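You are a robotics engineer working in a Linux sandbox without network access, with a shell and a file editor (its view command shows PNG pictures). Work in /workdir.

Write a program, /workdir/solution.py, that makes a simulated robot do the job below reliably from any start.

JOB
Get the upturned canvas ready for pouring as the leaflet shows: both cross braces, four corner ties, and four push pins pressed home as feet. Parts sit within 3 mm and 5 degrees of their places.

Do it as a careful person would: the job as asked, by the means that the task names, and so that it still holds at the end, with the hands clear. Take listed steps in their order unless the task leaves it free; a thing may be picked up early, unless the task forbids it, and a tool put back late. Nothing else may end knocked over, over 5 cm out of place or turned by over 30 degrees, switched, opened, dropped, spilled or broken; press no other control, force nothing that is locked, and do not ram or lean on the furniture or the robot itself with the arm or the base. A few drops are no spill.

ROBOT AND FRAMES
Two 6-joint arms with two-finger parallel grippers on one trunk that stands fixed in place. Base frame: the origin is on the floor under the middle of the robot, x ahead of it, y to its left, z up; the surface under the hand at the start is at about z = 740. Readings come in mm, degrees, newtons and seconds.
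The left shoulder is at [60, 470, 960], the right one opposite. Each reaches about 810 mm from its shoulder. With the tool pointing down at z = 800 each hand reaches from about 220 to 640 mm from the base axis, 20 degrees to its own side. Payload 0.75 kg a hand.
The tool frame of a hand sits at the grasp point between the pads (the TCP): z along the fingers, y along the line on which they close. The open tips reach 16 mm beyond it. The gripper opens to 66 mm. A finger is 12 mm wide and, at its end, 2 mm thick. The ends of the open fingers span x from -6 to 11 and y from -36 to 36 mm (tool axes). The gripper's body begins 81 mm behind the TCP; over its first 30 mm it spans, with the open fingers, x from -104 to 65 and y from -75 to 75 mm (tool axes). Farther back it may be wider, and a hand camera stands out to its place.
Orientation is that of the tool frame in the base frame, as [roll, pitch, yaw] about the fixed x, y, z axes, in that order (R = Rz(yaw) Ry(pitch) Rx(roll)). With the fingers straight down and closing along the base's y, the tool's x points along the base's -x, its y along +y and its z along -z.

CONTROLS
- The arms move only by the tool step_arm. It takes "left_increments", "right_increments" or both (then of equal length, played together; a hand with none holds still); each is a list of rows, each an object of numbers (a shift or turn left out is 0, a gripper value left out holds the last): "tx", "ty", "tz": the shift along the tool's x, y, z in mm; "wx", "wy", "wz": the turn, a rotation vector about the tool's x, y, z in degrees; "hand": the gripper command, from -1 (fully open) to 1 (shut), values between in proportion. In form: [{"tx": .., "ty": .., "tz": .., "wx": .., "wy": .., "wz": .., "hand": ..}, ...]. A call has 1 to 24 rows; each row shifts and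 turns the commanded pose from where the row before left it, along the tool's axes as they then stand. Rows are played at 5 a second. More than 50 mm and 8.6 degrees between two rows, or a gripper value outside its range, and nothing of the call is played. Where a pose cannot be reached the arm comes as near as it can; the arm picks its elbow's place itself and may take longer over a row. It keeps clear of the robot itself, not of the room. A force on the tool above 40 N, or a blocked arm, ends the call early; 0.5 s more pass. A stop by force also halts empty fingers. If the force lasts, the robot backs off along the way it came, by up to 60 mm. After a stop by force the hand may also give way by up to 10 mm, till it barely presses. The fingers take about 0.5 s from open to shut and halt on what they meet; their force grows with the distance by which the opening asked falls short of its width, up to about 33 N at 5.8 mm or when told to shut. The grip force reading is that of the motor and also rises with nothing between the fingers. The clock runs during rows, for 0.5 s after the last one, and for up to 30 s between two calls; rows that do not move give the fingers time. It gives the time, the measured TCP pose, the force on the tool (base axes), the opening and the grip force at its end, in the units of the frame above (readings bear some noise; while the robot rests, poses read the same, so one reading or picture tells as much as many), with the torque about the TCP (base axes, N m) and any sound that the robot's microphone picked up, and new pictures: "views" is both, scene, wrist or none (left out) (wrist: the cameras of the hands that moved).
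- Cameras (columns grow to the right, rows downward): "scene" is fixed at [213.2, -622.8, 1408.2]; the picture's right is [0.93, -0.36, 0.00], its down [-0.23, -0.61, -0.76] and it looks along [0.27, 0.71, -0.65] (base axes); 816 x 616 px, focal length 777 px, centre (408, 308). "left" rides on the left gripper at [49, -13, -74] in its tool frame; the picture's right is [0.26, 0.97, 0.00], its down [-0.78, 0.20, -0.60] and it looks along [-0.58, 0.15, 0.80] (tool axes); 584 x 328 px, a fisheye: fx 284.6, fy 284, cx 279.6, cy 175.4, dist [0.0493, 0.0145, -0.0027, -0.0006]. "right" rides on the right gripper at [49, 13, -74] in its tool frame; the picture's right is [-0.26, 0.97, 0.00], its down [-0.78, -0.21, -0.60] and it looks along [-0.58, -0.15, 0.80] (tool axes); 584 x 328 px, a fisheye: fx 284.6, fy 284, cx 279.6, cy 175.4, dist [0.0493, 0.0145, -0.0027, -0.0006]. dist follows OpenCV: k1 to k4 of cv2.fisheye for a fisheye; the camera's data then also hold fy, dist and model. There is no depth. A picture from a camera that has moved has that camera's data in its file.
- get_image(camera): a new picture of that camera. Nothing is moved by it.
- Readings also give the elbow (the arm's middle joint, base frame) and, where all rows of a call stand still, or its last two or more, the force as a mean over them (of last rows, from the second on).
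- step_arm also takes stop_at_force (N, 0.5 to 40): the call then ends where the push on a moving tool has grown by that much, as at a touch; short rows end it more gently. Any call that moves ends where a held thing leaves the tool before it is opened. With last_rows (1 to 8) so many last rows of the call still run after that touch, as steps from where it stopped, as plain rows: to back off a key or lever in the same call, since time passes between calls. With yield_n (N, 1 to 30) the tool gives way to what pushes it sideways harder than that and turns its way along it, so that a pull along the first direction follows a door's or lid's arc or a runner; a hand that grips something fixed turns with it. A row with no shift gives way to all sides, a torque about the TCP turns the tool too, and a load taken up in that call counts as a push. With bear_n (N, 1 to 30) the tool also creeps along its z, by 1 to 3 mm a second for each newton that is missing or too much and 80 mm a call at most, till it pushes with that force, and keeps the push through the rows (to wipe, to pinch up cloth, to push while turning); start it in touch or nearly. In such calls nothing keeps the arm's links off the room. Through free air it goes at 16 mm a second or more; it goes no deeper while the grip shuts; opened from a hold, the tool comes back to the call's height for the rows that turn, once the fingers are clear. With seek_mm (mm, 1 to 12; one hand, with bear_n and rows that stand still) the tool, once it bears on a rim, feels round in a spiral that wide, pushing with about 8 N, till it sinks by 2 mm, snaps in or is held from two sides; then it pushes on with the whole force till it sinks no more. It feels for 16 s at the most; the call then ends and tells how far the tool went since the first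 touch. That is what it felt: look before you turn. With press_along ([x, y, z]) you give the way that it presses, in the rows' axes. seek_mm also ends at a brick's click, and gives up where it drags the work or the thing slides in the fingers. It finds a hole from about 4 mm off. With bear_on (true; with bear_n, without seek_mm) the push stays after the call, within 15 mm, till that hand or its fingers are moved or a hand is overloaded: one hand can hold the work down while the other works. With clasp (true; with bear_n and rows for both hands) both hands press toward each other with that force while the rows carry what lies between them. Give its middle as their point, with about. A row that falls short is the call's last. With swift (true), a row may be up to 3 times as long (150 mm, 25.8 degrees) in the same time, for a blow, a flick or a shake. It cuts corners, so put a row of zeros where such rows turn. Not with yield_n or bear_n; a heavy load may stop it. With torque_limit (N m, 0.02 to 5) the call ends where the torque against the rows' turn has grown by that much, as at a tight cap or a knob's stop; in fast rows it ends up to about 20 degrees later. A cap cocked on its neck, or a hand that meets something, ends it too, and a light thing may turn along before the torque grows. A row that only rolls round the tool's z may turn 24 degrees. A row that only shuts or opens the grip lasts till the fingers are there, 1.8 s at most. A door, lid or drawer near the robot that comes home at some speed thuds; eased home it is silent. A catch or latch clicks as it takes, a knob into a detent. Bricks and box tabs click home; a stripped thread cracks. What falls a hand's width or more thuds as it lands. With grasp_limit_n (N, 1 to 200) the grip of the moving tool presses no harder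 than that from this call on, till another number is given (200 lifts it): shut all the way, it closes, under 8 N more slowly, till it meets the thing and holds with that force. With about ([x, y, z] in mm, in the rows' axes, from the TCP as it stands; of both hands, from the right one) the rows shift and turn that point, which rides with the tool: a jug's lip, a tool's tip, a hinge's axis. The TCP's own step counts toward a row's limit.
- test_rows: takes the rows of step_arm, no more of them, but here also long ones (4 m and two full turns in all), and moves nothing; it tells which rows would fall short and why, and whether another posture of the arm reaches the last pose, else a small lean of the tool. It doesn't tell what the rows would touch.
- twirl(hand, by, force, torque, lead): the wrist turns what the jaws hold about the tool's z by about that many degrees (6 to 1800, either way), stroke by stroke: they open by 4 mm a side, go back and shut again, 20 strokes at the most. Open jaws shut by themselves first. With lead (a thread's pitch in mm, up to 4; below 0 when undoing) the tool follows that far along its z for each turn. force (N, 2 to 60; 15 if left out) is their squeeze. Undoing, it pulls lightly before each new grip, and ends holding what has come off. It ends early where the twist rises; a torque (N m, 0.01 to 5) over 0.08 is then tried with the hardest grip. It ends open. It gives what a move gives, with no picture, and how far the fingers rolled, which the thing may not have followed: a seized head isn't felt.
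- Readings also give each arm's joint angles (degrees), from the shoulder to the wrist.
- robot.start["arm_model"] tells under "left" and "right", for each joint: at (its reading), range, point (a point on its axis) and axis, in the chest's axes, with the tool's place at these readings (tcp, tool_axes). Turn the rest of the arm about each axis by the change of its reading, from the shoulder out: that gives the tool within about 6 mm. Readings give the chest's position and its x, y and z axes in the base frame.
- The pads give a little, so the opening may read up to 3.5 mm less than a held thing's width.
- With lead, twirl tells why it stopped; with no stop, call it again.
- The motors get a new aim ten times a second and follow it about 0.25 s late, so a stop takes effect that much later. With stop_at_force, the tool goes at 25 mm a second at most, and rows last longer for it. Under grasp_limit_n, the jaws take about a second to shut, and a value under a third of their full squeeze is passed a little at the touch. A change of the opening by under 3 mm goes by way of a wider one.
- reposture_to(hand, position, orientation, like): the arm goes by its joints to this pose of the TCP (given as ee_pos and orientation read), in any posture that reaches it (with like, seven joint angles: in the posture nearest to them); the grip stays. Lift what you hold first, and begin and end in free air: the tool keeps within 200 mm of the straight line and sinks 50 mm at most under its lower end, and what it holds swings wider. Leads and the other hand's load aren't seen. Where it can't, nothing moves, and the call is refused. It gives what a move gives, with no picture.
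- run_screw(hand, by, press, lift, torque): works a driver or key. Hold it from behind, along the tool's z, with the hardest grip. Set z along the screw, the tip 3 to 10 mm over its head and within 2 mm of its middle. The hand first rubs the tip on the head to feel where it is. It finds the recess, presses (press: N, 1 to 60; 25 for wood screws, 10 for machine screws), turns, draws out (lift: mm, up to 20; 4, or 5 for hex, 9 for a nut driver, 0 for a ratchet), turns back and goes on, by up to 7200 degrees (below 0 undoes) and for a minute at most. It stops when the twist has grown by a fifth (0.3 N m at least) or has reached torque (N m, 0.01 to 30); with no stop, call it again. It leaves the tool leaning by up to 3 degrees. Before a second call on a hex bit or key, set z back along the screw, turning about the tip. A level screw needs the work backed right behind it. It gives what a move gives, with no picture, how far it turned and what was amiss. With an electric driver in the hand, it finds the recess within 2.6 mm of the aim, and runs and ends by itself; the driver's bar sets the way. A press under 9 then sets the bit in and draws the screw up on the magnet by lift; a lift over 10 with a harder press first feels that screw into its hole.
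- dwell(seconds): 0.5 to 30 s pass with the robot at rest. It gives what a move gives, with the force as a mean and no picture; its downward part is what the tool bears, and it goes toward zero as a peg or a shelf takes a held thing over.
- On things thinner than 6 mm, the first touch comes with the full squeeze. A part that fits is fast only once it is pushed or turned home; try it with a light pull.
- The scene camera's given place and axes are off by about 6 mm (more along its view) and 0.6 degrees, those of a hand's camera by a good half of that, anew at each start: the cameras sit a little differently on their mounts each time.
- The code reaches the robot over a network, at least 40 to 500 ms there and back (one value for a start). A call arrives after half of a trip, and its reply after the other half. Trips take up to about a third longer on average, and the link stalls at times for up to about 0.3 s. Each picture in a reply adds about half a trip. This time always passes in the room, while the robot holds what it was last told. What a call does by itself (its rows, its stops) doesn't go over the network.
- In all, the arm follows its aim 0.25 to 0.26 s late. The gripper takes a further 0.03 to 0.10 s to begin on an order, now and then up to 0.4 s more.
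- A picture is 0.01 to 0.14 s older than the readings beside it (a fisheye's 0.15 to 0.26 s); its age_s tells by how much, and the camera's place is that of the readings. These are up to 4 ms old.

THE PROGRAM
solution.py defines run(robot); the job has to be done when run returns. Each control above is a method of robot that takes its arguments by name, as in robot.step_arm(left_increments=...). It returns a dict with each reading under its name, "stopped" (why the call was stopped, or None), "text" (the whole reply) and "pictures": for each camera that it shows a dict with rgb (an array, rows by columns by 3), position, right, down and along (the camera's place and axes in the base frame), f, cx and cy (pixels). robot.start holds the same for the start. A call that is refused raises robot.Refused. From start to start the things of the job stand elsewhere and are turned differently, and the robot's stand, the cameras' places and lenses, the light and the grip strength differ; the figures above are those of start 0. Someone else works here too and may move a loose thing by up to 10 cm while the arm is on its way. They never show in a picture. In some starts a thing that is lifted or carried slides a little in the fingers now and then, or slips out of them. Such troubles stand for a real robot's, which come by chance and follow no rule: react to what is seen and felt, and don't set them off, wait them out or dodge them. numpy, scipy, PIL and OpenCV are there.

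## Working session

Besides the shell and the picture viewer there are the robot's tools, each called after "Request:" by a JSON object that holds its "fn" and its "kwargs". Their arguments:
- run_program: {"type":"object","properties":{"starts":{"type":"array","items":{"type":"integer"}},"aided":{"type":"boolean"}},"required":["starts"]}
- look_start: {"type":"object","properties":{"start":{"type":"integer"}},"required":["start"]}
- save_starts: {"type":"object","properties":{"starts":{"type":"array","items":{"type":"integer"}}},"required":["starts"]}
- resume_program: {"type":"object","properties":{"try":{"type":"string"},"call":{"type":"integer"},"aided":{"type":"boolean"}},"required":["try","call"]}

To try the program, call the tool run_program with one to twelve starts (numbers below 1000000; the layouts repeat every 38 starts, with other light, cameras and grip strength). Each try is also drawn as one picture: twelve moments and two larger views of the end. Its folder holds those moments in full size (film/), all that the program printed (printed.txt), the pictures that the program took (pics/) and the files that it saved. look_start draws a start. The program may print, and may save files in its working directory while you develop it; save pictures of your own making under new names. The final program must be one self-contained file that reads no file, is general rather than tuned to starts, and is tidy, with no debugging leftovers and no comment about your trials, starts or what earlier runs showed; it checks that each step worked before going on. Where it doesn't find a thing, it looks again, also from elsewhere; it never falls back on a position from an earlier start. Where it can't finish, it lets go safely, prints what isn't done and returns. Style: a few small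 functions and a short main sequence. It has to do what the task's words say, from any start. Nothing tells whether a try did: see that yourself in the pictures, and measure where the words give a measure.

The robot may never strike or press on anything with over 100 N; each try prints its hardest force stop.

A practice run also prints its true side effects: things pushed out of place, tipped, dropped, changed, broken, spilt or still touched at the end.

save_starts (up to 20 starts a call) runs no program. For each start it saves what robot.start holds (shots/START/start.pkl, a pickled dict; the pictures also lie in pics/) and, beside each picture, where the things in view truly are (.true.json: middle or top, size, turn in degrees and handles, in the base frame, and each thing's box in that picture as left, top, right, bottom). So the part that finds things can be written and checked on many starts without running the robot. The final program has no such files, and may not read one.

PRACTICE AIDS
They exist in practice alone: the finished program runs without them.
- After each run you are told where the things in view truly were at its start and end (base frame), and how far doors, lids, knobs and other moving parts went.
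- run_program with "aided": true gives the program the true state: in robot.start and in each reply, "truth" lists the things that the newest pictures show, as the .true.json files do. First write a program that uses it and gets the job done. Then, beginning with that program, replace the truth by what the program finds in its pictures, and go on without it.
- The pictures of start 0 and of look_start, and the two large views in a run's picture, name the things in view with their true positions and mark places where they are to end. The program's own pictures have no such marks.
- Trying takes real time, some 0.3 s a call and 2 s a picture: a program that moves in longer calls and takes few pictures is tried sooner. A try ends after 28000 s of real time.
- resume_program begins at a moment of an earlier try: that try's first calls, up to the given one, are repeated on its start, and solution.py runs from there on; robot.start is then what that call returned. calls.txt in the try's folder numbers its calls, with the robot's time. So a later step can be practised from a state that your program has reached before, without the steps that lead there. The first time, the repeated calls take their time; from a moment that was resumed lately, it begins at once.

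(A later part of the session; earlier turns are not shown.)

```bash
cd /workdir && ls && wc -l src/*.py && cat src/h_plan.py
```

```text
__pycache__
build.sh
c.sh
d.sh
dev
old
pics
runs
s.sh
shots
solution.py
src
start0
tmp
  107 src/a_geo.py
  224 src/b_view.py
   92 src/c_parts.py
  180 src/d_arm.py
  143 src/e_bench.py
   70 src/f_cal.py
  194 src/g_survey.py
  187 src/h_plan.py
  340 src/i_act.py
  105 src/j_main.py
 1642 total
# ---------------------------------------------------------------- choosing arm and grip

TIP = shift(-PAD_X, 0, -TIP_Z)  # the tool, from the middle of the fingers' ends
PIN_RADIUS = 8.5


@dataclass(eq=False)
class Grip:
    """The tool in the frame of a part, and the part's width between the fingers."""
    tool: np.ndarray
    width: float
    cost: float = 0.
    can_fit: bool = True


@dataclass
class Hold:
    """The tool and the part, as a grip puts them at some place, and how far the fingers may open there."""
    cost: float
    grip: Grip
    tool: np.ndarray
    part: np.ndarray
    opening: float


@dataclass
class Move:
    cost: float
    arm: Arm
    part: Part
    take: Hold
    put: Hold
    final: bool
    held: np.ndarray = None  # the part's pose in the tool
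    view: View = None  # the last picture of it


def bar_grips(kind):
    """Grips across a bar: where along it, and how the hand leans. The first places show the camera both ends."""
    places = {4: 0, 20: 1, -14: 1.5} if kind == 'tie' else {46: 0, 57: 1, 27: 1, -27: 3, -46: 4}
    return [Grip(frame(rot('y', lean) @ DOWN, (-along, 0, 2 - HALF_SIZE[kind][2] + 4.5 * abs(rot('y', lean)[0, 2]))) @ TIP,
                 BAR_WIDTH, cost + ((lean - 8) / 25) ** 2)
            for along, cost in places.items() for lean in range(-32, 49, 8)]


def pin_grip(lean):
    """A grip with the hand leaning from the pin's axis by this much; above 0 the camera is on the head's side.

    Up to 40 degrees the pads lie on both flanges. Beyond that they lie in the waist, which bears a push better.
    """
    size = abs(lean)
    past_axis = min(size / 9, 6.3 - 4.5 * abs(rot('y', lean)[0, 0]))
    along = np.interp(size, (0, 40, 45, 50, 90, 130, 140), (-12, -10.8, -7.2, -6.4, 0, 6.5, 9))
    cost = np.interp(size, (0, 35, 40, 45, 50, 65, 90, 105, 140), (1, 2.5, 3.5, 2.5, 0, 1.5, 0, .5, 3)) + 4 * (-55 < lean < 0)
    return Grip(frame(rot('y', lean) @ DOWN, (-np.sign(lean) * past_axis, 0, along)) @ TIP, 18, cost, size < 55)


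def end_grip(turn):
    """A grip on a pin's end faces, just short of its needle, for one whose sides can't be reached."""
    return Grip(frame(rot('y', 90) @ rot('z', turn), (-2, 0, 0)) @ TIP, 29, 8, False)


GRIPS = {kind: bar_grips(kind) for kind in OUTLINES}
GRIPS['pin'] = [pin_grip(way * lean) for lean in (4, 20, 35, 40, 45, 50, 65, 78, 90, 105, 120, 135) for way in (1, -1)]
GRIPS['pin'] += [end_grip(90), end_grip(-90)]
ON_HEAD = [Grip(frame(rot('y', lean) @ DOWN, PIN_HEAD) @ shift(-np.clip(lean / 3, -4.5, 4.5)) @ TIP, 0, abs(lean) / 8)
           for lean in (-36, -24, -12, 0, 12, 24)]  # shut fingertips on a pin's head


def crowding(bench, tool, width):
    """What the things round a pose cost, how far the hand must stay above it, and how far it may open."""
    choices = []
    for slack, cost in ((15, 0), (8, 1), (4, 3)):
        opening = width + slack
        hand = hand_points(opening)
        fingers, body = apply(tool, hand[hand[:, 2] > -30]), apply(tool, hand[hand[:, 2] <= -30])
        lift = max(0, 1.3 - bench.headroom(fingers, 0), 3 - bench.headroom(body, 2))
        tight = [bench.headroom(fingers, 2) / 3, bench.headroom(fingers, 6) / 3, bench.headroom(body, 6) / 8 - 1,
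                 bench.headroom(body, 14) / 12 - 1]
        cost += lift * 1.5 - np.clip(tight, -1, 0) @ [4, 1, 3, 1]
        choices.append((cost if lift < 5 else np.inf, lift, opening))
        if cost < 1:
            break
    return min(choices)


def holds(bench, kind, pose, options, rolls=range(0, 360, 15), skews=(0,)):
    """For each arm and grip among the options, the best way to hold a part in this pose, where there is one."""
    best = {}
    for skew, roll, (arm, grip) in itertools.product(skews, rolls if kind == 'pin' else (0, 180), options):
        turned, limit = pose @ frame(rot('z', roll)), best[arm, grip].cost if (arm, grip) in best else np.inf
        tool = frame(rot('z', skew) @ turned[:3, :3], turned[:3, 3]) @ grip.tool
        if tool[2, 2] > -.55 or abs(tool[2, 1]) > .55:
            continue
        cost = strain(arm, tool, grip.width + 15) + grip.cost / 2 + 12 * tool[2, 1] ** 2 + abs(skew) / 4
        cost += sum(5 * np.exp(-(norm(untwist(inv(tool) @ failed)) / 18) ** 2) for failed in bench.failed_grips)
        if cost < limit:
            extra, lift, opening = crowding(bench, tool, grip.width + abs(skew) // 4)
            if cost + extra < limit:
                best[arm, grip] = Hold(cost + extra, grip, shift(z=lift) @ tool, turned, opening)
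    return best


def ways_to_take(bench, part, options):
    """The holds on a loose part. An awkward pin may be taken askew, as it turns when the fingers shut."""
    if part.kind != 'pin':
        return holds(bench, part.kind, part.pose, options)
    ways = holds(bench, 'pin', unrolled(part.pose), options)
    for limit, skews in ((7, (0, -14, 14)), (99, (-26, 26))):
        if least_cost(ways.values()) > limit:
            ways = holds(bench, 'pin', unrolled(part.pose), options, range(0, 360, 10), skews)
    return ways


def hemmed_in(bench, part):
    """Whether a part lies so close behind the canvas that fitted pins would be in the way to it."""
    x, y, _ = apply(inv(bench.canvas), part.pose[:3, 3])
    return 0 < x < CANVAS_HALF + 90 and abs(y) < CANVAS_HALF + 70


def least_cost(choices):
    return min((choice.cost for choice in choices), default=np.inf)


def resting_places(bench, kind):
    """Free places where a part may be laid down for another grip, each with a cost."""
    spots = apply(bench.board, lattice((105, 245), 35).reshape(-1, 3))
    if kind == 'pin':
        yield from ((1, bench.canvas @ pin_pose((-86, 0, PIN_RADIUS), azimuth, 90)) for azimuth in range(150, 211, 10))
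        places = [(0, pin_pose((x, y, BOARD + PIN_RADIUS), azimuth, 90)) for x, y, _ in spots for azimuth in range(90, 271, 20)]
    else:
        half = HALF_SIZE[kind][2]
        places = [(0, flat(x, y, BOARD + half, yaw)) for x, y, _ in spots for yaw in range(0, 180, 20)]
        places += [(2, bench.board @ flat(-BOARD_HALF[0] - 23, y, half - BOARD_HALF[2], 90)) for y in range(-150, 151, 25)]
    for cost, pose in places:
        skin = box_skin(pose, np.add(HALF_SIZE[kind], 5), 8)
        ground = pose[2, 3] - min(HALF_SIZE[kind])
        if bench.heights[0][cells(skin)].min() > ground - 2 and bench.heights[6][cells(skin)].max() < ground + 2:
            yield cost, pose


def moves_between(part, takes, puts, extra, final):
    return [Move(takes[arm, grip].cost + put.cost + extra, arm, part, takes[arm, grip], put, final)
            for (arm, grip), put in puts.items() if (arm, grip) in takes]


def cheapest(options, count):
    return [key for arm in {arm for arm, _ in options}
            for key in sorted((key for key in options if key[0] is arm), key=lambda key: options[key].cost)[:count]]


def detours(bench, kind, takes, fits, breadth):
    """Moves to places from where a part can be fitted, by so many of the best grips."""
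    bench.redraw()
    useful, moves = {key for ways in takes.values() for key in cheapest(ways, breadth)}, []
    for cost, pose in resting_places(bench, kind):
        onward = holds(bench, kind, pose, cheapest(fits, breadth), (0, 180))
        if onward:
            cost += 6 + min(hold.cost + fits[key].cost for key, hold in onward.items())
            puts = holds(bench, kind, pose, useful, (-20, 0, 20, 160, 180, 200))
            moves += [move for part in takes for move in moves_between(part, takes[part], puts, cost, False)]
    return moves


def moves_toward(bench, slot, parts):
    """Moves of these parts straight into a slot, and if none is easy, also to places that allow a better grip."""
    takes, moves, options = {}, [], list(itertools.product(bench.arms, GRIPS[slot.kind]))
    for part in parts:
        bench.redraw(but=part)
        takes[part] = ways_to_take(bench, part, options)
        fits = holds(bench, slot.kind, bench.canvas @ slot.pose, [(arm, grip) for arm, grip in options if grip.can_fit])
        moves += moves_between(part, takes[part], fits, 0, True)
    for breadth, good_enough in ((8, 7), (40, 18)):
        if any(takes.values()) and least_cost(moves) > good_enough:
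            moves += detours(bench, slot.kind, takes, fits, breadth)
    bench.redraw()
    return moves


def plan(bench, slot):
    parts = [part for part in bench.loose if part.kind == slot.kind]
    moves = moves_toward(bench, slot, [part for part in parts if hemmed_in(bench, part)]) or moves_toward(bench, slot, parts)
    if not moves:
        raise Trouble(f'no {slot.kind} can be ' + ('reached' if parts else 'found'))
    return min(moves, key=lambda move: move.cost)
```

```bash
cd /workdir && cat src/i_act.py src/j_main.py
```

```text
# ---------------------------------------------------------------- looking closely

def upright_spread(pose, level, height, yaw, tilt):
    """A spread given in the base's axes, along and about the axes of a pose."""
    up = abs(pose[2, :3]) ** 2
    return np.r_[level + (height - level) * up, tilt + (yaw - tilt) * up]


def fit_part(views, part, spread):
    """A part's pose in some pictures. If the expected pose leads to a poor fit, others round it are tried."""
    fit = fit_pin if part.kind == 'pin' else functools.partial(fit_bar, part.kind)
    fits = [fit(views, part.pose, spread, reaches) for reaches in ((5, 3, 2, 2), (14, 10, 7, 5, 3, 2, 2))]
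    if max(fit.share for fit in fits) < (.7 if part.kind == 'pin' else .85):
        fits += [fit(views, part.pose @ twist(way * jump), np.multiply(spread, 2), (20, 14, 10, 7, 5, 3, 2, 2))
                 for jump in np.diag([8, 6, 6, 1, 8, 6]) for way in (-1, 1)]
    return max(fits, key=lambda fit: fit.matched * fit.share)


def convincing(fit):
    return fit.matched > 25 and fit.share > .5


def viewpoints(bench, point, count, distance, axis=np.zeros(3)):
    """An arm and its poses that look down on a point from well apart, across an axis."""
    choices = []
    for arm in bench.arms:
        poses = [aimed(bench, arm, point, *attitude, distance)
                 for attitude in itertools.product((0, 20, 40), (-20, 20), range(-150, 151, 50))]
        sights = np.array([(pose @ arm.mount)[:3, 3] - point for pose in poses])
        costs = np.array([strain(arm, pose) + abs(angle(sight, UP) - 25) / 12 + (norm(sight) - distance) / 20
                          + angle(-sight, (pose @ arm.mount)[:3, :3] @ CLEAR_SIGHT) / 6 for pose, sight in zip(poses, sights)])
        chosen, total, bearings = [], 2. * arm.parked, unit(sights) - np.outer(unit(sights) @ axis, axis)
        for _ in range(count):
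            best = np.argmin(costs)
            chosen, total = chosen + [poses[best]], total + costs[best]
            costs = costs + 8 * np.exp(-norm(bearings - bearings[best]) / .5)
        choices.append((total, arm, chosen))
    total, arm, poses = min(choices, key=lambda choice: choice[0])
    dbg('viewpoints', arm.name, total)
    if total == np.inf:
        raise Trouble('a part lies out of reach')
    return arm, poses


def study_pin(bench, part):
    """Look at a pin from several sides, till it is clear how it lies and where its needle is."""
    centre, views = part.pose[:3, 3], []
    arm, poses = viewpoints(bench, centre, 5, 125)
    for pose in poses:
        arm.grip = -1.
        travel(bench, arm, pose, rest=1)
        views.append(past_canvas(bench, arm.look(), centre))
        if len(views) > 1:
            fit, certainty = solve_pin(views, centre)
            note(study=fit.pose, views=len(views), certainty=certainty)  # DBG
            if fit.share < .3:
                raise Trouble('a pin is no longer where it was seen')
            if certainty > .22 and fit.share > .7:
                break
    part.pose, part.studied = unrolled(fit.pose), True


def sight(bench, arm, part):
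    """Refine the pose of a loose part from where the hand is. Gives how far it was off."""
    view = past_canvas(bench, arm.look(), part.pose[:3, 3])
    spread = upright_spread(part.pose, 4, 1, 12, 3) if part.kind == 'pin' else upright_spread(part.pose, 4, 1.5, 5, 4)
    fit = fit_part([view], part, spread)
    dbg('sight', part.kind, fit.matched, fit.share, untwist(inv(part.pose) @ fit.pose))
    note(fit=fit.pose, kind=part.kind)  # DBG
    if not convincing(fit):
        raise Trouble(f'the {part.kind} is no longer where it was seen')
    moved = norm(box_corners(*part.box()) - box_corners(fit.pose, HALF_SIZE[part.kind])).max()
    part.pose = fit.pose
    return moved


def sight_held(move):
    """See anew how the part sits in the fingers."""
    arm, part, photo = move.arm, move.part, move.arm.photo()
    view, part.pose = photo.past_fingers(arm.pose, arm.opening), arm.pose @ move.held
    fit = fit_part([photo], part, (3, 2, 3, 1, 8, 1)) if part.kind == 'pin' else fit_part([view], part, (2, .7, 2, 1, 3, 1))
    dbg('held', arm.opening, fit.matched, fit.share, untwist(inv(part.pose) @ fit.pose))
    note(fit=fit.pose, kind=part.kind)  # DBG
    if arm.opening < 7 or not convincing(fit):
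        raise Trouble(f'the {part.kind} has slipped')
    part.pose, move.held, move.view = fit.pose, inv(arm.pose) @ fit.pose, view


def sight_canvas(bench, view, parts, doubt=1.):
    """Refine the pose of the canvas, if enough of it is in view."""
    level = flat(*bench.canvas[:2, 3], FRAME_TOP, yaw_of(bench.canvas)) if doubt >= 1 else bench.canvas
    fit = fit_canvas(past_parts(view, parts + bench.fitted_parts()), level, doubt * np.array([3, 3, 1, .15, .15, 2]))
    dbg('canvas', fit.matched, fit.share, untwist(inv(bench.canvas) @ fit.pose))
    note(fit=fit.pose, kind='canvas')  # DBG
    if convincing(fit):
        bench.canvas = fit.pose
    elif fit.seen > 50 or doubt >= 1:
        raise Trouble('the canvas is no longer where it was seen')


def inspect(bench, slots):
    """Look at filled slots from two sides. Gives how far each part is off its place, along and about its axes."""
    centre, views, errors = np.mean([slot.pose[:3, 3] for slot in slots], 0), [], {}
    arm, poses = viewpoints(bench, apply(bench.canvas, centre), 2, 120 + .7 * HALF_SIZE[slots[-1].kind][0],
                            (bench.canvas @ slots[0].pose)[:3, 0])
    for pose in poses:
        arm.grip = -1.
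        travel(bench, arm, pose, rest=1)
        views.append(arm.look())
        sight_canvas(bench, views[-1], [])
        views[-1].camera = inv(bench.canvas) @ views[-1].camera
    for slot in slots:
        covers = [other for other in bench.fitted if other.pose[2, 3] > slot.pose[2, 3]]
        fit = fit_part([past_parts(view, covers) for view in views], slot, (3, 3, 3, 4 if slot.kind == 'pin' else .2, 4, 3))
        errors[slot] = untwist(inv(slot.pose) @ fit.pose) if convincing(fit) else np.full(6, np.inf)
        note(fit=bench.canvas @ fit.pose, kind=slot.kind)  # DBG
        dbg('CHECK' if slot is slots[-1] else 'recheck', slot.kind, fit.matched, fit.share, untwist(inv(slot.pose) @ fit.pose), near_truth(bench, Part(slot.kind, bench.canvas @ slot.pose)))
    return errors


def in_place(kind, error):
    """Whether a part with this error is home. A brace that lies flush can't be off lengthwise."""
    if kind == 'pin':
        return norm(error[:2]) < 2.6 and error[2] < 2.2 and norm(error[3:5]) < 5.3
    return (abs(error) < ((3, 3, 2.5, 5, 3, 4) if kind == 'tie' else (20, 2.5, 2, 5, 1.6, 3))).all()


def locate_canvas(bench):
    """Look for the canvas from high up, from one side after another."""
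    for attitude, arm in itertools.product(CALIBRATION_VIEWS, sorted(bench.arms, key=lambda arm: arm.parked)):
        pose = aimed(bench, arm, bench.canvas[:3, 3], *attitude[:3], 250)
        if strain(arm, pose) < np.inf:
            travel(bench, arm, pose, rest=1)
            fit = search_canvas(arm.look(), bench.canvas, bench.fitted)
            if fit:
                bench.canvas = flat(*fit.pose[:2, 3], FRAME_TOP, yaw_of(fit.pose))
                return
    raise Trouble('the canvas cannot be found')


# ---------------------------------------------------------------- handling parts

ENTRY = {'lower brace': 10., 'upper brace': 10., 'tie': 8., 'pin': 9.}  # how far above its place a part first touches


def reach_for(bench, move):
    """Bring the open fingers round a part. Gives False if it lies so that the move must be planned anew."""
    arm, part = move.arm, move.part
    part.pose, grip = move.take.part, inv(move.take.part) @ move.take.tool
    arm.grip = -.5
    travel(bench, arm, shift(z=35) @ move.take.tool, rest=1)
    if sight(bench, arm, part) > 6:
        return False
    arm.grip = 1 - 2 * move.take.opening / WIDE
    above = shift(z=max(box_corners(*part.box())[:, 2].max() - (part.pose @ grip @ inv(TIP))[2, 3] + 3, 14))
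    arm.move(above @ part.pose @ grip, 8)
    arm.settle(above @ part.pose @ grip, level=1.8, height=3, turn=1.5, tries=8)
    if sight(bench, arm, part) > 4:
        return False
    arm.glide(part.pose @ grip, level=1.2, pace=5, tries=10)
    miss = arm.miss(part.pose @ grip, FINGERTIP)
    dbg('at', miss, arm.force)
    if norm(miss[:3]) > 4:
        raise Trouble(f'the fingers did not get round the {part.kind}')
    return True


def pick(bench, move):
    """Shut the fingers, which centres the part between them and turns it parallel to them, and lift it."""
    arm, held, grip = move.arm, inv(move.arm.pose) @ move.part.pose, move.take.grip
    turn = np.degrees(np.cross(held[:3, :3] @ grip.tool[:3, 1], (0, 1, 0)))
    move.held = twist([held[0, 3], 0, held[2, 3], *turn]) @ frame(held[:3, :3])
    arm.fingers(0)
    dbg('shut', arm.opening, grip.width)
    if not -10 < arm.opening - grip.width < (4 if grip.can_fit else 11):
        let_go(arm, move.take.opening + 4)
        raise Trouble(f'the fingers missed the {move.part.kind}')
    bench.redraw(but=move.part)
    arm.move(shift(z=30) @ arm.pose, 8, rest=1)
    sight_held(move)


def carry(bench, move, goal):
    load = box_skin(move.held, np.add(HALF_SIZE[move.part.kind], 4), 10)
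    travel(bench, move.arm, goal @ inv(move.held), load, rest=1)


def let_go(arm, opening, rise=30):
    arm.play([arm.q], touching=True)
    arm.fingers(opening)
    arm.move(shift(z=rise) @ arm.pose, 6, rest=1)


def lay_down(bench, move, put):
    arm = move.arm
    carry(bench, move, shift(z=20) @ put.part)
    with contextlib.suppress(Trouble):
        sight_held(move)
    goal = frame(put.tool[:3, :3], put.part[:3, 3]) @ shift(*-move.held[:3, 3])
    arm.settle(shift(z=14) @ goal, level=2.5, height=6, turn=1.5, tries=6)
    arm.glide(goal, move.held[:3, 3], level=2.5, pace=5, tries=10)
    move.part.pose = frame(put.part[:3, :3], [*(arm.pose @ move.held)[:2, 3], put.part[2, 3]])
    let_go(arm, min(put.opening, put.grip.width + 9))


def put_back(bench, move):
    """Give up a move, and avoid its grip from now on."""
    bench.failed_grips.append(move.take.tool)
    move.part.studied = False
    if move.arm.grip == 1 and move.arm.opening > 7:
        lay_down(bench, move, move.take)


def outlook(bench, view, camera, point):
    """How much of the frame round a point would be in view from another camera pose, on its worse side."""
    view, marks = copy.copy(view), apply(bench.canvas, CANVAS_MARKS[:, :3])
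    view.camera = camera
    weights = view.sees(marks) * unit(camera[:3, 3] - marks)[:, 2] ** 2 / (1 + (norm(marks - point) / 120) ** 2)
    return (weights @ CANVAS_MARKS[:, 3:5] ** 2).min()


def stand_off(bench, move, place):
    """Carry the part to where the camera shows its slot, turned as suits the way it is held. Gives that turned slot."""
    arm, grip = move.arm, Grip(inv(move.held), move.take.grip.width)
    put = move.put = holds(bench, move.part.kind, bench.canvas @ place, [(arm, grip)]).get((arm, grip))
    if put is None:
        raise Trouble(f'the {move.part.kind} sits badly in the fingers')
    view = past_parts(move.view, [move.part])

    def cost(offset):
        sees = outlook(bench, view, offset @ put.tool @ arm.mount, put.part[:3, 3])
        return strain(arm, offset @ put.tool) + norm(offset[:2, 3]) / 20 + 150 / (sees + 5)

    offset = min((shift(x, y, 46) for x, y, _ in lattice((90, 90), 30).reshape(-1, 3)), key=cost)
    dbg('stand', offset[:2, 3], outlook(bench, view, offset @ put.tool @ arm.mount, put.part[:3, 3]), outlook(bench, view, shift(z=46) @ put.tool @ arm.mount, put.part[:3, 3]))
    carry(bench, move, offset @ put.part)
    place = inv(bench.canvas) @ put.part
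    sight_held(move)
    sight_canvas(bench, move.view, [move.part])
    return place


def line_up(bench, move, place):
    """Bring the held part to just above its slot, as the camera sees both. Gives False if it shifts in the fingers."""
    arm, part, held = move.arm, move.part, move.held
    for k in range(5):
        above = bench.canvas @ shift(z=ENTRY[part.kind] + 5) @ place @ inv(move.held)
        point = apply(move.held, NEEDLE_TIP * (part.kind == 'pin'))
        miss, lean = arm.miss(above, point), angle(above[2, :3], arm.pose[2, :3])
        dbg('lined', miss, untwist(above @ inv(arm.pose))[3:5])
        if k and norm(miss[:2]) < 2 and abs(miss[2]) < 4 and abs(miss[3]) < 1 and lean < 1.5:
            arm.glide(above, point, level=.9, tries=4)
            return True
        if k == 0:
            arm.follow([arm.joints(shift(z=z) @ above) for z in (max(-miss[2], 14), 14)], 15)
        if k == 0 or norm(miss[:2]) > 3 or miss[2] > 4 or lean > 1.2:
            arm.settle(shift(z=11) @ above, point, level=1.5, height=5, turn=.7, yaw=.6, tries=12)
        arm.glide(above, point, level=1.3, pace=4, tries=9)
        sight_held(move)
        sight_canvas(bench, move.view, [part], .3)
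        if part.kind == 'pin':
            if norm(apply(move.held, PIN_HEAD) - apply(held, PIN_HEAD)) > 1.2:
                return False
            move.held = held
    return False


def seat_bar(arm, held, goal):
    """Lower a bar, rubbing it round where it is held up, and press it down."""
    point, home = held[:3, 3], goal @ inv(held)
    for radius in (1.5, 2.5, 3.5, 4, 0):
        arm.glide(shift(z=-1.5) @ home, point, level=9, gain=.5, tries=12)
        dbg('down', untwist(inv(goal) @ arm.pose @ held), arm.force)
        if arm.miss(home, point)[2] > -3 or not radius:
            break
        arm.shake(point, radius)
    arm.press(FINGERTIP, np.clip(10 - arm.force[2], 0, 7))


def press_pin(arm, held, goal):
    """Press a pin in, ever harder and straight down. Gives whether it was heard to snap home."""
    point, home, arm.snapped = apply(held, NEEDLE_TIP), goal @ inv(held), False
    arm.glide(shift(z=ENTRY['pin'] - 1) @ home, point, level=9, pace=1.2, gain=.5, tries=5)
    for _ in range(18):
        miss = arm.miss(home, point)
        dbg('press', miss, untwist(home @ inv(arm.pose))[3:5], arm.force)
        if arm.snapped or arm.force[2] > 22 or miss[2] > 1.5:
            break
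        arm.press(point, 2, [*.8 * miss[:2], -.8, 0])
    arm.press(point, 1.5)
    dbg('press', arm.miss(home, point), untwist(home @ inv(arm.pose))[3:5], arm.force)
    return arm.snapped


def press_head(bench, slot):
    """Press home a pin that stands proud, with the shut fingertips on its head."""
    ways = holds(bench, 'pin', bench.canvas @ slot.pose, list(itertools.product(bench.arms, ON_HEAD)))
    if not ways:
        raise Trouble('the head of a pin cannot be reached')
    arm, grip = min(ways, key=lambda key: ways[key].cost)
    place, arm.grip = inv(bench.canvas) @ ways[arm, grip].part, -1.
    travel(bench, arm, shift(z=45) @ ways[arm, grip].tool, rest=1)
    sight_canvas(bench, arm.look(), [], .9)
    arm.grip, above = 1., shift(z=12) @ bench.canvas @ place @ grip.tool
    arm.move(shift(z=12) @ above, 8)
    arm.settle(shift(z=12) @ above, level=1.5, height=5, tries=8)
    arm.glide(above, pace=4, tries=9)
    press_pin(arm, inv(grip.tool), bench.canvas @ place)
    let_go(arm, 0)


def firmly_held(move):
    """Whether a part will bear being fitted. A pin must be held by both flanges, or be wedged aslant in its waist."""
    lean = angle(move.held[:3, 2], -UP)
    dbg('firm', move.arm.opening, lean)
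    return move.part.kind != 'pin' or move.arm.opening > 15.9 or 11.7 < move.arm.opening < 13.8 and lean > 41


def install(bench, move, slot):
    arm, part = move.arm, move.part
    for _ in range(3):
        place = stand_off(bench, move, slot.pose)
        if line_up(bench, move, place) and firmly_held(move):
            break
    else:
        raise Trouble(f'the {part.kind} could not be lined up')
    ckpt(f'lined{len(bench.fitted)}', bench, held=move.held, goal=bench.canvas @ place, arm=move.arm.name)  # DBG
    if slot.kind != 'pin':
        seat_bar(arm, move.held, bench.canvas @ place)
    elif not press_pin(arm, move.held, bench.canvas @ place):
        arm.play([arm.q], touching=True)
        if (inv(bench.canvas @ place) @ arm.pose @ move.held)[2, 3] > 5:
            raise Trouble('the pin did not find its hole')
    let_go(arm, move.put.opening)
    bench.loose.remove(part)
    bench.fitted.append(slot)
    bench.unchecked = slot
    bench.redraw()


# ---------------------------------------------------------------- the job

CORNERS = [frame(rot('z', turn)) for turn in (0, 270, 90, 180)]  # the far ones first
SLOTS = ([Part('lower brace', flat(0, 0, -5, 90)), Part('upper brace', flat(0, 0, -5, 0))]
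         + [Part('tie', corner @ flat((HOLE + PEG) / 2, (HOLE + PEG) / 2, 4.5, -45)) for corner in CORNERS]
         + [Part('pin', corner @ shift(HOLE, HOLE, 14.5)) for corner in CORNERS])
MOST_STEPS, MOST_TROUBLES = 130, 10


def advance(bench, slot):
    """Make one move toward filling a slot. If it goes wrong, the part is put back."""
    move = plan(bench, slot)
    dbg('PLAN', slot.kind, move.arm.name, move.final, move.cost, move.part.pose[:3, 3], move.put.part[:3, 3], angle(move.take.tool[:3, 2], -UP), angle(move.put.tool[:3, 2], -UP))
    if slot.kind == 'pin' and not move.part.studied:
        return study_pin(bench, move.part)
    try:
        if reach_for(bench, move):
            pick(bench, move)
            if not move.final:
                lay_down(bench, move, move.put)
            elif firmly_held(move):
                install(bench, move, slot)
            else:
                put_back(bench, move)
    except Trouble:
        put_back(bench, move)
        raise


def withdraw(bench):
    """Let go and lift the hands clear."""
    bench.redraw()
    for arm in bench.arms:
        if arm.grip > -1:
            let_go(arm, arm.opening + 8 * (arm.grip == 1), max(5, FRAME_TOP + 90 - arm.pose[2, 3]))
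            arm.grip = -1.


def find_everything(bench):
    withdraw(bench)
    if bench.leaflet is None:
        views = calibrate(bench)
        find_fixtures(bench, views)
        survey(bench, views)
    else:
        locate_canvas(bench)
        survey(bench)


def confirm(bench):
    """Check the part that was fitted last, and the tie beside a pin. One that is not home counts as loose again."""
    last = bench.unchecked
    slots = [slot for slot in bench.fitted if 0 < norm(slot.pose[:3, 3] - last.pose[:3, 3]) < 50] + [last]
    errors = inspect(bench, slots)
    for _ in range(2):
        if last.kind == 'pin' and errors[last][2] > 1.8 and in_place('pin', errors[last] / [1.2, 1.2, 5, 2, 2, 1]):
            press_head(bench, last)
            errors = inspect(bench, slots)
    faulty = [slot for slot in slots if not in_place(slot.kind, errors[slot])]
    bench.fitted, bench.unchecked = [slot for slot in bench.fitted if slot not in faulty], None
    if faulty:
        raise Trouble(f'the {faulty[0].kind} is not in its place')


def open_slots(bench):
    return [slot for slot in SLOTS if slot not in bench.fitted or slot is bench.unchecked]


def work(bench):
    for _ in range(MOST_STEPS):
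        if not open_slots(bench) or len(bench.troubles) == MOST_TROUBLES:
            return
        ckpt(f'{len(bench.fitted)}_{LOG.n}', bench)  # DBG
        try:
            if not bench.surveyed:
                find_everything(bench)
            elif bench.unchecked:
                confirm(bench)
            else:
                advance(bench, open_slots(bench)[0])
        except Trouble as trouble:
            dbg('TROUBLE', trouble)
            bench.troubles.append(str(trouble))
            bench.surveyed = False


def finish(bench):
    with contextlib.suppress(Trouble):
        withdraw(bench)
        for arm in bench.arms:
            park(bench, arm)
    if open_slots(bench):
        print('Not fitted:', ', '.join(slot.kind for slot in open_slots(bench)))
        print('What went wrong:', '; '.join(dict.fromkeys(bench.troubles)))
    else:
        print('Both braces, four ties and four pins are in place.')


def run(robot):
    robot = Log(robot)  # DBG
    bench = Bench(robot)
    work(bench)
    finish(bench)
```

```bash
cd /workdir && cat src/a_geo.py src/b_view.py src/c_parts.py
```

```text
"""Get an upturned canvas ready for pouring: two cross braces, four corner ties, four push pins.

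Lengths are in mm and angles in degrees. A pose is a 4x4 matrix, in the base frame unless said otherwise.
"""
import contextlib
import copy
import functools
import itertools
from dataclasses import dataclass

import cv2
import numpy as np
from scipy.optimize import least_squares
from scipy.spatial.transform import Rotation

# ---------------------------------------------------------------- poses

UP = np.array([0., 0., 1.])
DOWN = np.diag([-1., 1., -1.])  # tool axes with the fingers straight down


def rot(axis, degrees):
    c, s = np.cos(np.radians(degrees)), np.sin(np.radians(degrees))
    if axis == 'x':
        return np.array([[1, 0, 0], [0, c, -s], [0, s, c]])
    if axis == 'y':
        return np.array([[c, 0, s], [0, 1, 0], [-s, 0, c]])
    return np.array([[c, -s, 0], [s, c, 0], [0, 0, 1]])


def frame(axes=np.eye(3), at=(0, 0, 0)):
    pose = np.eye(4)
    pose[:3, :3], pose[:3, 3] = axes, at
    return pose


def shift(x=0., y=0., z=0.):
    return frame(at=(x, y, z))


def flat(x, y, z, yaw):
    return frame(rot('z', yaw), (x, y, z))


def yaw_of(pose):
    return np.degrees(np.arctan2(pose[1, 0], pose[0, 0]))


def inv(pose):
    return frame(pose[:3, :3].T, -pose[:3, :3].T @ pose[:3, 3])


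def apply(pose, points):
    return np.asarray(points, float) @ pose[:3, :3].T + pose[:3, 3]


def twist(six):
    """The pose with this shift and rotation vector."""
    return frame(cv2.Rodrigues(np.radians(np.asarray(six[3:], float)))[0], six[:3])


def untwist(pose):
    return np.r_[pose[:3, 3], Rotation.from_matrix(pose[:3, :3]).as_rotvec(degrees=True)]


def norm(vectors):
    return np.linalg.norm(vectors, axis=-1)


def unit(vectors):
    return vectors / (norm(vectors)[..., None] + 1e-12)


def angle(a, b):
    return np.degrees(np.arccos(np.clip(unit(a) @ unit(b), -1, 1)))


# ---------------------------------------------------------------- arm kinematics

SIDES = {'left': 1, 'right': -1}
UPPER_ARM, FOREARM, WRIST_TO_TCP, ELBOW_OFFSET = 305.94, 300., 199.7, 11.31


def shoulder(side):
    return np.array([60., 470. * side, 960.])


def forward(side, q):
    base = rot('z', q[0])
    forearm = base @ rot('y', q[1] + q[2] - 90)
    wrist = shoulder(side) + base @ rot('y', q[1] + ELBOW_OFFSET)[:, 2] * UPPER_ARM + forearm[:, 0] * FOREARM
    axes = forearm @ rot('x', q[3]) @ rot('y', q[4] + 90) @ rot('z', q[5])
    return frame(axes, wrist + axes[:, 2] * WRIST_TO_TCP)


def inverse(side, pose):
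    """Joint angles for a pose; one that is out of reach gives a straight elbow."""
    reach = pose[:3, 3] - WRIST_TO_TCP * pose[:3, 2] - shoulder(side)
    length = np.clip(norm(reach), 50, UPPER_ARM + FOREARM - .1)
    rise = np.degrees(np.arccos((UPPER_ARM ** 2 + length ** 2 - FOREARM ** 2) / (2 * UPPER_ARM * length)))
    bend = np.degrees(np.arccos((length ** 2 - UPPER_ARM ** 2 - FOREARM ** 2) / (2 * UPPER_ARM * FOREARM)))
    q = [np.degrees(np.arctan2(reach[1], reach[0])), angle(reach, UP) - rise - ELBOW_OFFSET, bend + ELBOW_OFFSET]
    m = (rot('z', q[0]) @ rot('y', q[1] + q[2] - 90)).T @ pose[:3, :3] @ rot('y', -90)
    wrist = np.arctan2(m[1, 0], -m[2, 0]), np.arccos(np.clip(m[0, 0], -1, 1)), np.arctan2(m[0, 1], m[0, 2])
    return np.array([*q, *np.degrees(wrist)])


# ---------------------------------------------------------------- pictures

PAD_X, TIP_Z = 2.5, 16.  # middle of a finger's end in the tool frame
# Sections through a finger: z, half width, distance of the inner and the outer face from the tip's pad.
FINGER = np.array([[16, 4.5, 0, 2], [-36, 24.5, 2.6, 24], [-45, 28, 3, 27], [-54, 24, 3.5, 27], [-70, 22, 8, 27]])


def finger_corners(opening):
    """Corners of the sections of both fingers in the tool frame."""
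    return np.array([[[[PAD_X + sx * half, sy * (opening / 2 + y), z] for sx in (-1, 1) for y in (inner, outer)]
                      for z, half, inner, outer in FINGER] for sy in (-1, 1)])


def camera_pose(picture):
    u, _, v = np.linalg.svd(np.array([picture['right'], picture['down'], picture['along']]).T)
    return frame(u @ v, picture['position'])


def white_balance(rgb):
    """Channel gains that make the greyish parts of a picture grey."""
    pixels, gains = rgb[::3, ::3].reshape(-1, 3), np.ones(3)
    pixels = pixels[(pixels.min(1) > 50) & (pixels.max(1) < 240)]
    for evenness in (.65, .8, .88):
        grey = (pixels * gains)[(pixels * gains).min(1) > evenness * (pixels * gains).max(1)]
        if len(grey) > 50:
            gains /= np.median(grey / grey.mean(1, keepdims=True), 0)
    return gains


def sample(image, uv):
    uv = np.atleast_2d(uv).astype('f4')
    values = cv2.remap(image, uv if uv.ndim == 3 else uv[None], None, cv2.INTER_LINEAR)
    return values if uv.ndim == 3 else values[0]


class View:
    """A picture of a hand camera, with the camera's pose and a mask of the pixels that nothing known hides."""

    def __init__(self, picture, camera, gains):
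        self.camera = camera
        self.focal, self.centre = np.array([picture['f'], picture['fy']]), np.array([picture['cx'], picture['cy']])
        self.lens = np.r_[np.asarray(picture['dist'])[::-1], 1]
        r, g, b = cv2.split(cv2.GaussianBlur((picture['rgb'] * gains).astype('f4'), (0, 0), .7))
        self.colour = np.dstack([r + g + b + 30, r - g, g - b])
        self.light = self.colour[..., 0]
        self.red, self.yellow = (r - g) / self.light, (g - b) / self.light
        self.clear = np.ones(r.shape, 'f4')

    def project(self, points):
        p = apply(inv(self.camera), points)
        r = norm(p[..., :2]) + 1e-9
        t = np.arctan2(r, p[..., 2])
        return p[..., :2] * (t * np.polyval(self.lens, np.minimum(t * t, 2.2)) / r)[..., None] * self.focal + self.centre

    def rays(self, uv):
        d = (uv - self.centre) / self.focal
        t = r = norm(d)[..., None] + 1e-9
        for _ in range(8):
            t = r / np.polyval(self.lens, t * t)
        return np.concatenate([d / r * np.sin(t), np.cos(t)], -1) @ self.camera[:3, :3].T

    def sees(self, points):
        return sample(self.clear, self.project(points)) > .99

    def plan(self, image, pose, half, step):
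        """The image as it lies on the x-y plane of a pose."""
        return sample((image * self.clear).astype('f4'), self.project(apply(pose, lattice(half, step))))

    def without(self, solids, margin=3, where=True):
        """This view with convex solids, each given by its corners, masked out."""
        hidden = np.zeros(self.clear.shape, 'u1')
        for corners in solids:
            if apply(inv(self.camera), corners)[:, 2].max() < 0:
                continue
            a, b = np.triu_indices(len(corners), 1)
            outline = self.project(np.linspace(corners[a], corners[b], 5).reshape(-1, 3))
            cv2.fillConvexPoly(hidden, cv2.convexHull(outline.round().astype('i4')), 1)
        view = copy.copy(self)
        view.clear = self.clear * (1 - cv2.dilate(hidden, disc(margin)) * where)
        return view

    def past_fingers(self, tool, opening, margin=6):
        grey = ((np.hypot(self.red, self.yellow) < .045 + 6 / self.light) & (self.light < 400)).astype('u1')
        grey = cv2.morphologyEx(cv2.morphologyEx(grey, cv2.MORPH_CLOSE, disc(1)), cv2.MORPH_OPEN, disc(1))
        fingers = apply(tool, finger_corners(opening))
        return self.without([finger[i:i + 2].reshape(-1, 3) for finger in fingers for i in range(len(FINGER) - 1)],
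                            margin, cv2.dilate(grey, disc(2)))


def lattice(half, step):
    """Points of the x-y plane round the origin, by row (y) and column (x)."""
    x, y = np.meshgrid(*[np.arange(-h, h + .01, step) for h in half])
    return np.dstack([x, y, 0 * x])


def disc(radius):
    return cv2.getStructuringElement(cv2.MORPH_ELLIPSE, (2 * int(radius) + 1,) * 2)


# ---------------------------------------------------------------- fitting edges to a picture
# A row of edges holds a point, the edge's direction, the way across it, and how light, red and yellow change that way.

ANY, DARKER, LESS_RED, PALER, YELLOWER = (0, 0, 0), (-1, 0, 0), (0, -6, 0), (0, -5, -5), (0, -3, 3)


def line_edges(a, b, across, change, step=3):
    a, b = np.array(a, float), np.array(b, float)
    n = max(1, round(norm(b - a) / step))
    return [[*(a + (b - a) * (i + .5) / n), *unit(b - a), *across, *change] for i in range(n)]


def arc_edges(centre, radius, angles, change):
    x, y, z = centre
    return [[x + radius * c, y + radius * s, z, -s, c, 0, c, s, 0, *change]
            for c, s in zip(np.cos(np.radians(angles)), np.sin(np.radians(angles)))]


def turned_edges(edges, angles):
    edges = np.array(edges)
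    return np.vstack([np.hstack([(edges[:, :9].reshape(-1, 3) @ rot('z', a).T).reshape(-1, 9), edges[:, 9:]])
                      for a in angles])


def find_edges(view, pose, edges, reach):
    """Search across each edge. Gives the pixels found, the normals, the distances (nan: none) and which are in view."""
    points = edges[:, :3]
    uv, ahead, beside = (view.project(apply(pose, points + .1 * d)) for d in (0, edges[:, 3:6], edges[:, 6:9]))
    along = unit(ahead - uv)
    normal = along[:, ::-1] * [1, -1]
    normal *= np.sign(((beside - uv) * normal).sum(1))[:, None]
    steps = np.arange(-reach - 1.5, reach + 1.6, .5)
    track = uv[:, None] + normal[:, None] * steps[:, None]
    colour = sum(sample(view.colour, track + k * along[:, None]) for k in (-1.5, 0, 1.5))
    clear = sample(view.clear, track) > .99
    change = (colour[:, 4:] - colour[:, :-4]) / (colour[..., 0].max(1)[:, None, None] + 1)
    score = np.where(edges[:, 9:].any(1)[:, None], (change * edges[:, None, 9:]).sum(2), norm(change * [1, 4, 4]))
    score *= clear[:, 4:] & clear[:, :-4]
    steps = steps[2:-2]
    peaks = (score[:, 1:-1] >= np.maximum(score[:, :-2], score[:, 2:])) & (np.minimum(score[:, :-2], score[:, 2:]) > 0)
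    best = np.argmax((score * np.exp(-.5 * (steps / reach) ** 2))[:, 1:-1] * peaks, 1) + 1
    before, peak, after = (score[np.arange(len(best)), best + k] for k in (-1, 0, 1))
    offset = steps[best] + .25 * (before - after) / np.minimum(before - 2 * peak + after, -1e-6)
    seen = clear[:, len(steps) // 2 + 2]
    offset[~(seen & (peak > .07) & peaks.any(1))] = np.nan
    return uv + normal * offset[:, None], normal, offset, seen


@dataclass
class Fit:
    pose: np.ndarray
    information: np.ndarray
    matched: int
    seen: int

    @property
    def share(self):
        return self.matched / max(self.seen, 20)


def fit_edges(views, edges_at, guess, spread, reaches=(8, 5, 3, 2, 2)):
    """The pose near a guess, which is off by about spread along and about its own axes, that fits the pictures."""
    pose, prior = guess, np.diag(1 / np.square(spread))
    for reach in reaches:
        searches = [(view, edges[:, :3], *find_edges(view, pose, edges, reach))
                    for view in views for edges in [edges_at(view, pose)]]
        for width in np.maximum(.5, reach / np.array([3, 4.5, 6])):
            misses = np.hstack([((view.project([apply(pose @ nudge, points) for nudge in NUDGES]) - found) * normal).sum(2)
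                                for view, points, found, normal, _, _ in searches])
            misses = misses[:, np.isfinite(misses[0])]
            slopes = (misses[1:] - misses[0]) * 1e3
            weighted = slopes / (width + misses[0] ** 2 / width) ** 2
            information = weighted @ slopes.T
            pull = weighted @ misses[0] + prior @ untwist(inv(guess) @ pose)
            pose = pose @ twist(-np.linalg.solve(information + prior, pull))
    offsets, seen = np.hstack([find_edges(view, pose, edges_at(view, pose), 2)[2:] for view in views])
    return Fit(pose, information, int((abs(offsets) < 1.2).sum()), int(seen.sum()))


NUDGES = [twist(d) for d in np.vstack([np.zeros(6), np.eye(6) * 1e-3])]

# ---------------------------------------------------------------- the canvas

TABLE, BOARD, FRAME_TOP = 740., 746., 764.  # heights
CANVAS_HALF, WOOD_OUTER, WOOD_INNER, NOTCH_END, NOTCH_HALF = 110.3, 101., 73.9, 89.85, 10.2
HOLE, PEG = 92., 40.  # pilot holes lie at (HOLE, HOLE) and pegs at (HOLE, PEG), mirrored all round
QUARTERS = (0, 90, 180, 270)
CANVAS_MARKS = turned_edges(line_edges((WOOD_OUTER, -99, 0), (WOOD_OUTER, 99, 0), (1, 0, 0), PALER, 2)
                            + arc_edges((HOLE, HOLE, 0), 4.6, range(0, 360, 24), (1, -3, 0)), QUARTERS)
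CANVAS_RIMS = turned_edges(line_edges((CANVAS_HALF, -106, 0), (CANVAS_HALF, 106, 0), (1, 0, 0), DARKER, 5)
                           + line_edges((NOTCH_END, -8, 0), (NOTCH_END, 8, 0), (-1, 0, 0), ANY)
                           + [edge for s in (-1, 1) for edge in
                              line_edges((WOOD_INNER, 13 * s, 0), (WOOD_INNER, 71 * s, 0), (-1, 0, 0), ANY)
                              + line_edges((76, NOTCH_HALF * s, 0), (88, NOTCH_HALF * s, 0), (0, -s, 0), ANY)], QUARTERS)


def facing(view, pose, rims):
    """How squarely the wall under each rim faces the camera; below zero it is hidden."""
    return (unit(apply(inv(pose), view.camera[:3, 3]) - rims[:, :3]) * rims[:, 6:9]).sum(1)


def canvas_edges(view, pose):
    """The marks on the frame, and those rims that can't be taken for the foot of their wall."""
    wall = facing(view, pose, CANVAS_RIMS)
    return np.vstack([CANVAS_MARKS, CANVAS_RIMS[(wall < .01) | (wall > .35) & ~CANVAS_RIMS[:, 9:].any(1)]])


def fit_canvas(view, guess, spread, reaches=(8, 5, 3, 2, 2)):
    return fit_edges([view], canvas_edges, guess, spread, reaches)


def spot_canvas(view, near, span, yaws):
    """A rough pose: where the ring of pale wood lies, within span of a pose."""
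    out = abs(lattice((120, 120), 4)).max(2)
    ring = ((out > WOOD_INNER) & (out < WOOD_OUTER)).astype('f4')
    wood = np.exp(-((view.red - .06) / .05) ** 2 - ((view.yellow - .11) / .05) ** 2) - .2
    found = []
    for yaw in yaws:
        plane = near @ frame(rot('z', yaw))
        match = cv2.matchTemplate(view.plan(wood, plane, [120 + span] * 2, 4), ring - ring.mean(), cv2.TM_CCORR)
        _, score, _, (col, row) = cv2.minMaxLoc(match)
        found.append((score, plane @ shift(4 * col - span, 4 * row - span)))
    return max(found, key=lambda item: item[0])[1]


# ---------------------------------------------------------------- braces and ties

BAR_WIDTH, TIE_HOLE = 20., (HOLE - PEG) / np.sqrt(2)
HALF_SIZE = {'lower brace': (89.5, 10, 5), 'upper brace': (89.5, 10, 5), 'tie': (48.8, 10, 4.5), 'pin': (9, 9, 15)}


def bar_outline(kind):
    """The rim of a bar's top face, and the marks on that face."""
    x, y, z = np.subtract(HALF_SIZE[kind], (0, .3 * (kind != 'tie'), 0))
    r = 9 if kind == 'tie' else .5
    gap = NOTCH_HALF + 1 if kind == 'lower brace' else 0
    rim = line_edges((x, r - y, z), (x, y - r, z), (1, 0, 0), LESS_RED, 1)
    for s in (-1, 1):
        rim += line_edges((gap, s * y, z), (x - r, s * y, z), (0, s, 0), LESS_RED, 2)
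        if kind == 'tie':
            rim += arc_edges((x - r, s * (y - r), z), r, s * np.arange(7, 90, 12), LESS_RED)
    marks = {'tie': arc_edges((TIE_HOLE, 0, z), 3.2, range(0, 360, 15), (1, 0, 0)),
             'lower brace': line_edges((NOTCH_HALF, -8, z), (NOTCH_HALF, 8, z), (1, 0, 0), ANY, 2), 'upper brace': rim[:1]}
    return turned_edges(rim, (0, 180)), turned_edges(marks[kind], (0, 180))


OUTLINES = {kind: bar_outline(kind) for kind in ('lower brace', 'upper brace', 'tie')}


def bar_edges(kind, view, pose):
    """A bar's marks and its outline in the picture: the rim, or the foot where the side is in view."""
    outline, marks = OUTLINES[kind][0].copy(), OUTLINES[kind][1]
    outline[facing(view, pose, outline) > 0, 2] *= -1
    return np.vstack([outline, marks])


def fit_bar(kind, views, guess, spread, reaches):
    return fit_edges(views, functools.partial(bar_edges, kind), guess, spread, reaches)


# ---------------------------------------------------------------- push pins
# A pin's frame lies in the middle of its red body, with z from the needle to the head.

PIN_PROFILE = np.array([[-14.61, 0], [-14.6, 8.5], [-14.3, 8.82], [-11.7, 8.82], [-7.25, 6.12], [7.3, 6.12],
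                        [10.95, 8.38], [13.4, 8.38], [14.6, 7.75], [14.61, 0]])  # z, radius
NEEDLE_TIP, PIN_HEAD = -23.5 * UP, 14.5 * UP


def pin_edges(change, view, pose):
    """A pin's outline in the picture: the lines where its faces turn away, and the arcs of its rims between them."""
    eye, (z, r) = apply(inv(pose), view.camera[:3, 3]), PIN_PROFILE.T
    facing_eye, slopes, edges = np.degrees(np.arctan2(eye[1], eye[0])), np.diff(r) / np.diff(z), []
    away = np.degrees(np.arccos(np.clip((r[1:] + slopes * (eye[2] - z[1:])) / norm(eye[:2]), -1, 1)))
    for k, side in itertools.product(range(1, len(z) - 1), (-1, 1)):
        if slopes[k - 1] > slopes[k]:
            angles = [facing_eye + side * a for a in range(4, 180, 8) if (a < away[k - 1]) != (a < away[k])]
            edges += arc_edges((0, 0, z[k]), r[k], angles, change)
        if 0 < away[k] < 180:
            out = rot('z', facing_eye + side * away[k])[:, 0]
            edges += line_edges(r[k] * out + z[k] * UP, r[k + 1] * out + z[k + 1] * UP, out, change, 1.3)
    edges, levels = np.array(edges), np.linspace(z[1], z[-2], 30)[:, None, None]
    crossings = eye + (edges[:, :3] - eye) * (levels - eye[2]) / (edges[:, 2:3] - eye[2] + 1e-9)
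    return edges[(norm(crossings[..., :2]) > np.interp(crossings[..., 2], z, r) - .15).all(0)]


def fit_pin(views, guess, spread, reaches):
    """Find a pin's outline by its colour, then place it finely by its contrast."""
    rough = fit_edges(views, functools.partial(pin_edges, YELLOWER), guess, spread, reaches)
    fine = fit_edges(views, functools.partial(pin_edges, ANY), rough.pose, np.multiply(spread, .6), (2, 2))
    return fine if rough.share > .3 else rough


def pin_pose(centre, azimuth, tilt):
    return frame(rot('z', azimuth) @ rot('y', tilt), centre)


def unrolled(pose):
    """The same pin, with its y axis level."""
    return pin_pose(pose[:3, 3], np.degrees(np.arctan2(pose[1, 2], pose[0, 2])), angle(pose[:3, 2], UP))


def needle_sign(view, pose):
    """How much a thin ridge stands out where the needle would be."""
    across = unit(np.cross(pose[:3, 2], pose[:3, 3] - view.camera[:3, 3]))
    axis = apply(pose, np.outer(np.arange(-21, -15, .5), UP))
    uv = view.project(axis[:, None] + np.arange(-4, 4.1, .25)[:, None] * across)
    usable = (sample(view.clear, uv) > .99).all(1)
    if angle(pose[:3, 2], view.camera[:3, 3] - axis[-1]) < 90:
        usable &= (sample(view.red, uv) < .2).all(1)
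    if usable.sum() < 4:
        return 0
    strip = np.log(sample(view.light, uv)[usable])
    left, middle, right = strip[:, :-14], strip[:, 7:-7], strip[:, 14:]
    ridge = middle - np.clip(middle, np.minimum(left, right), np.maximum(left, right))
    return np.median(abs(ridge), 0).max()
```

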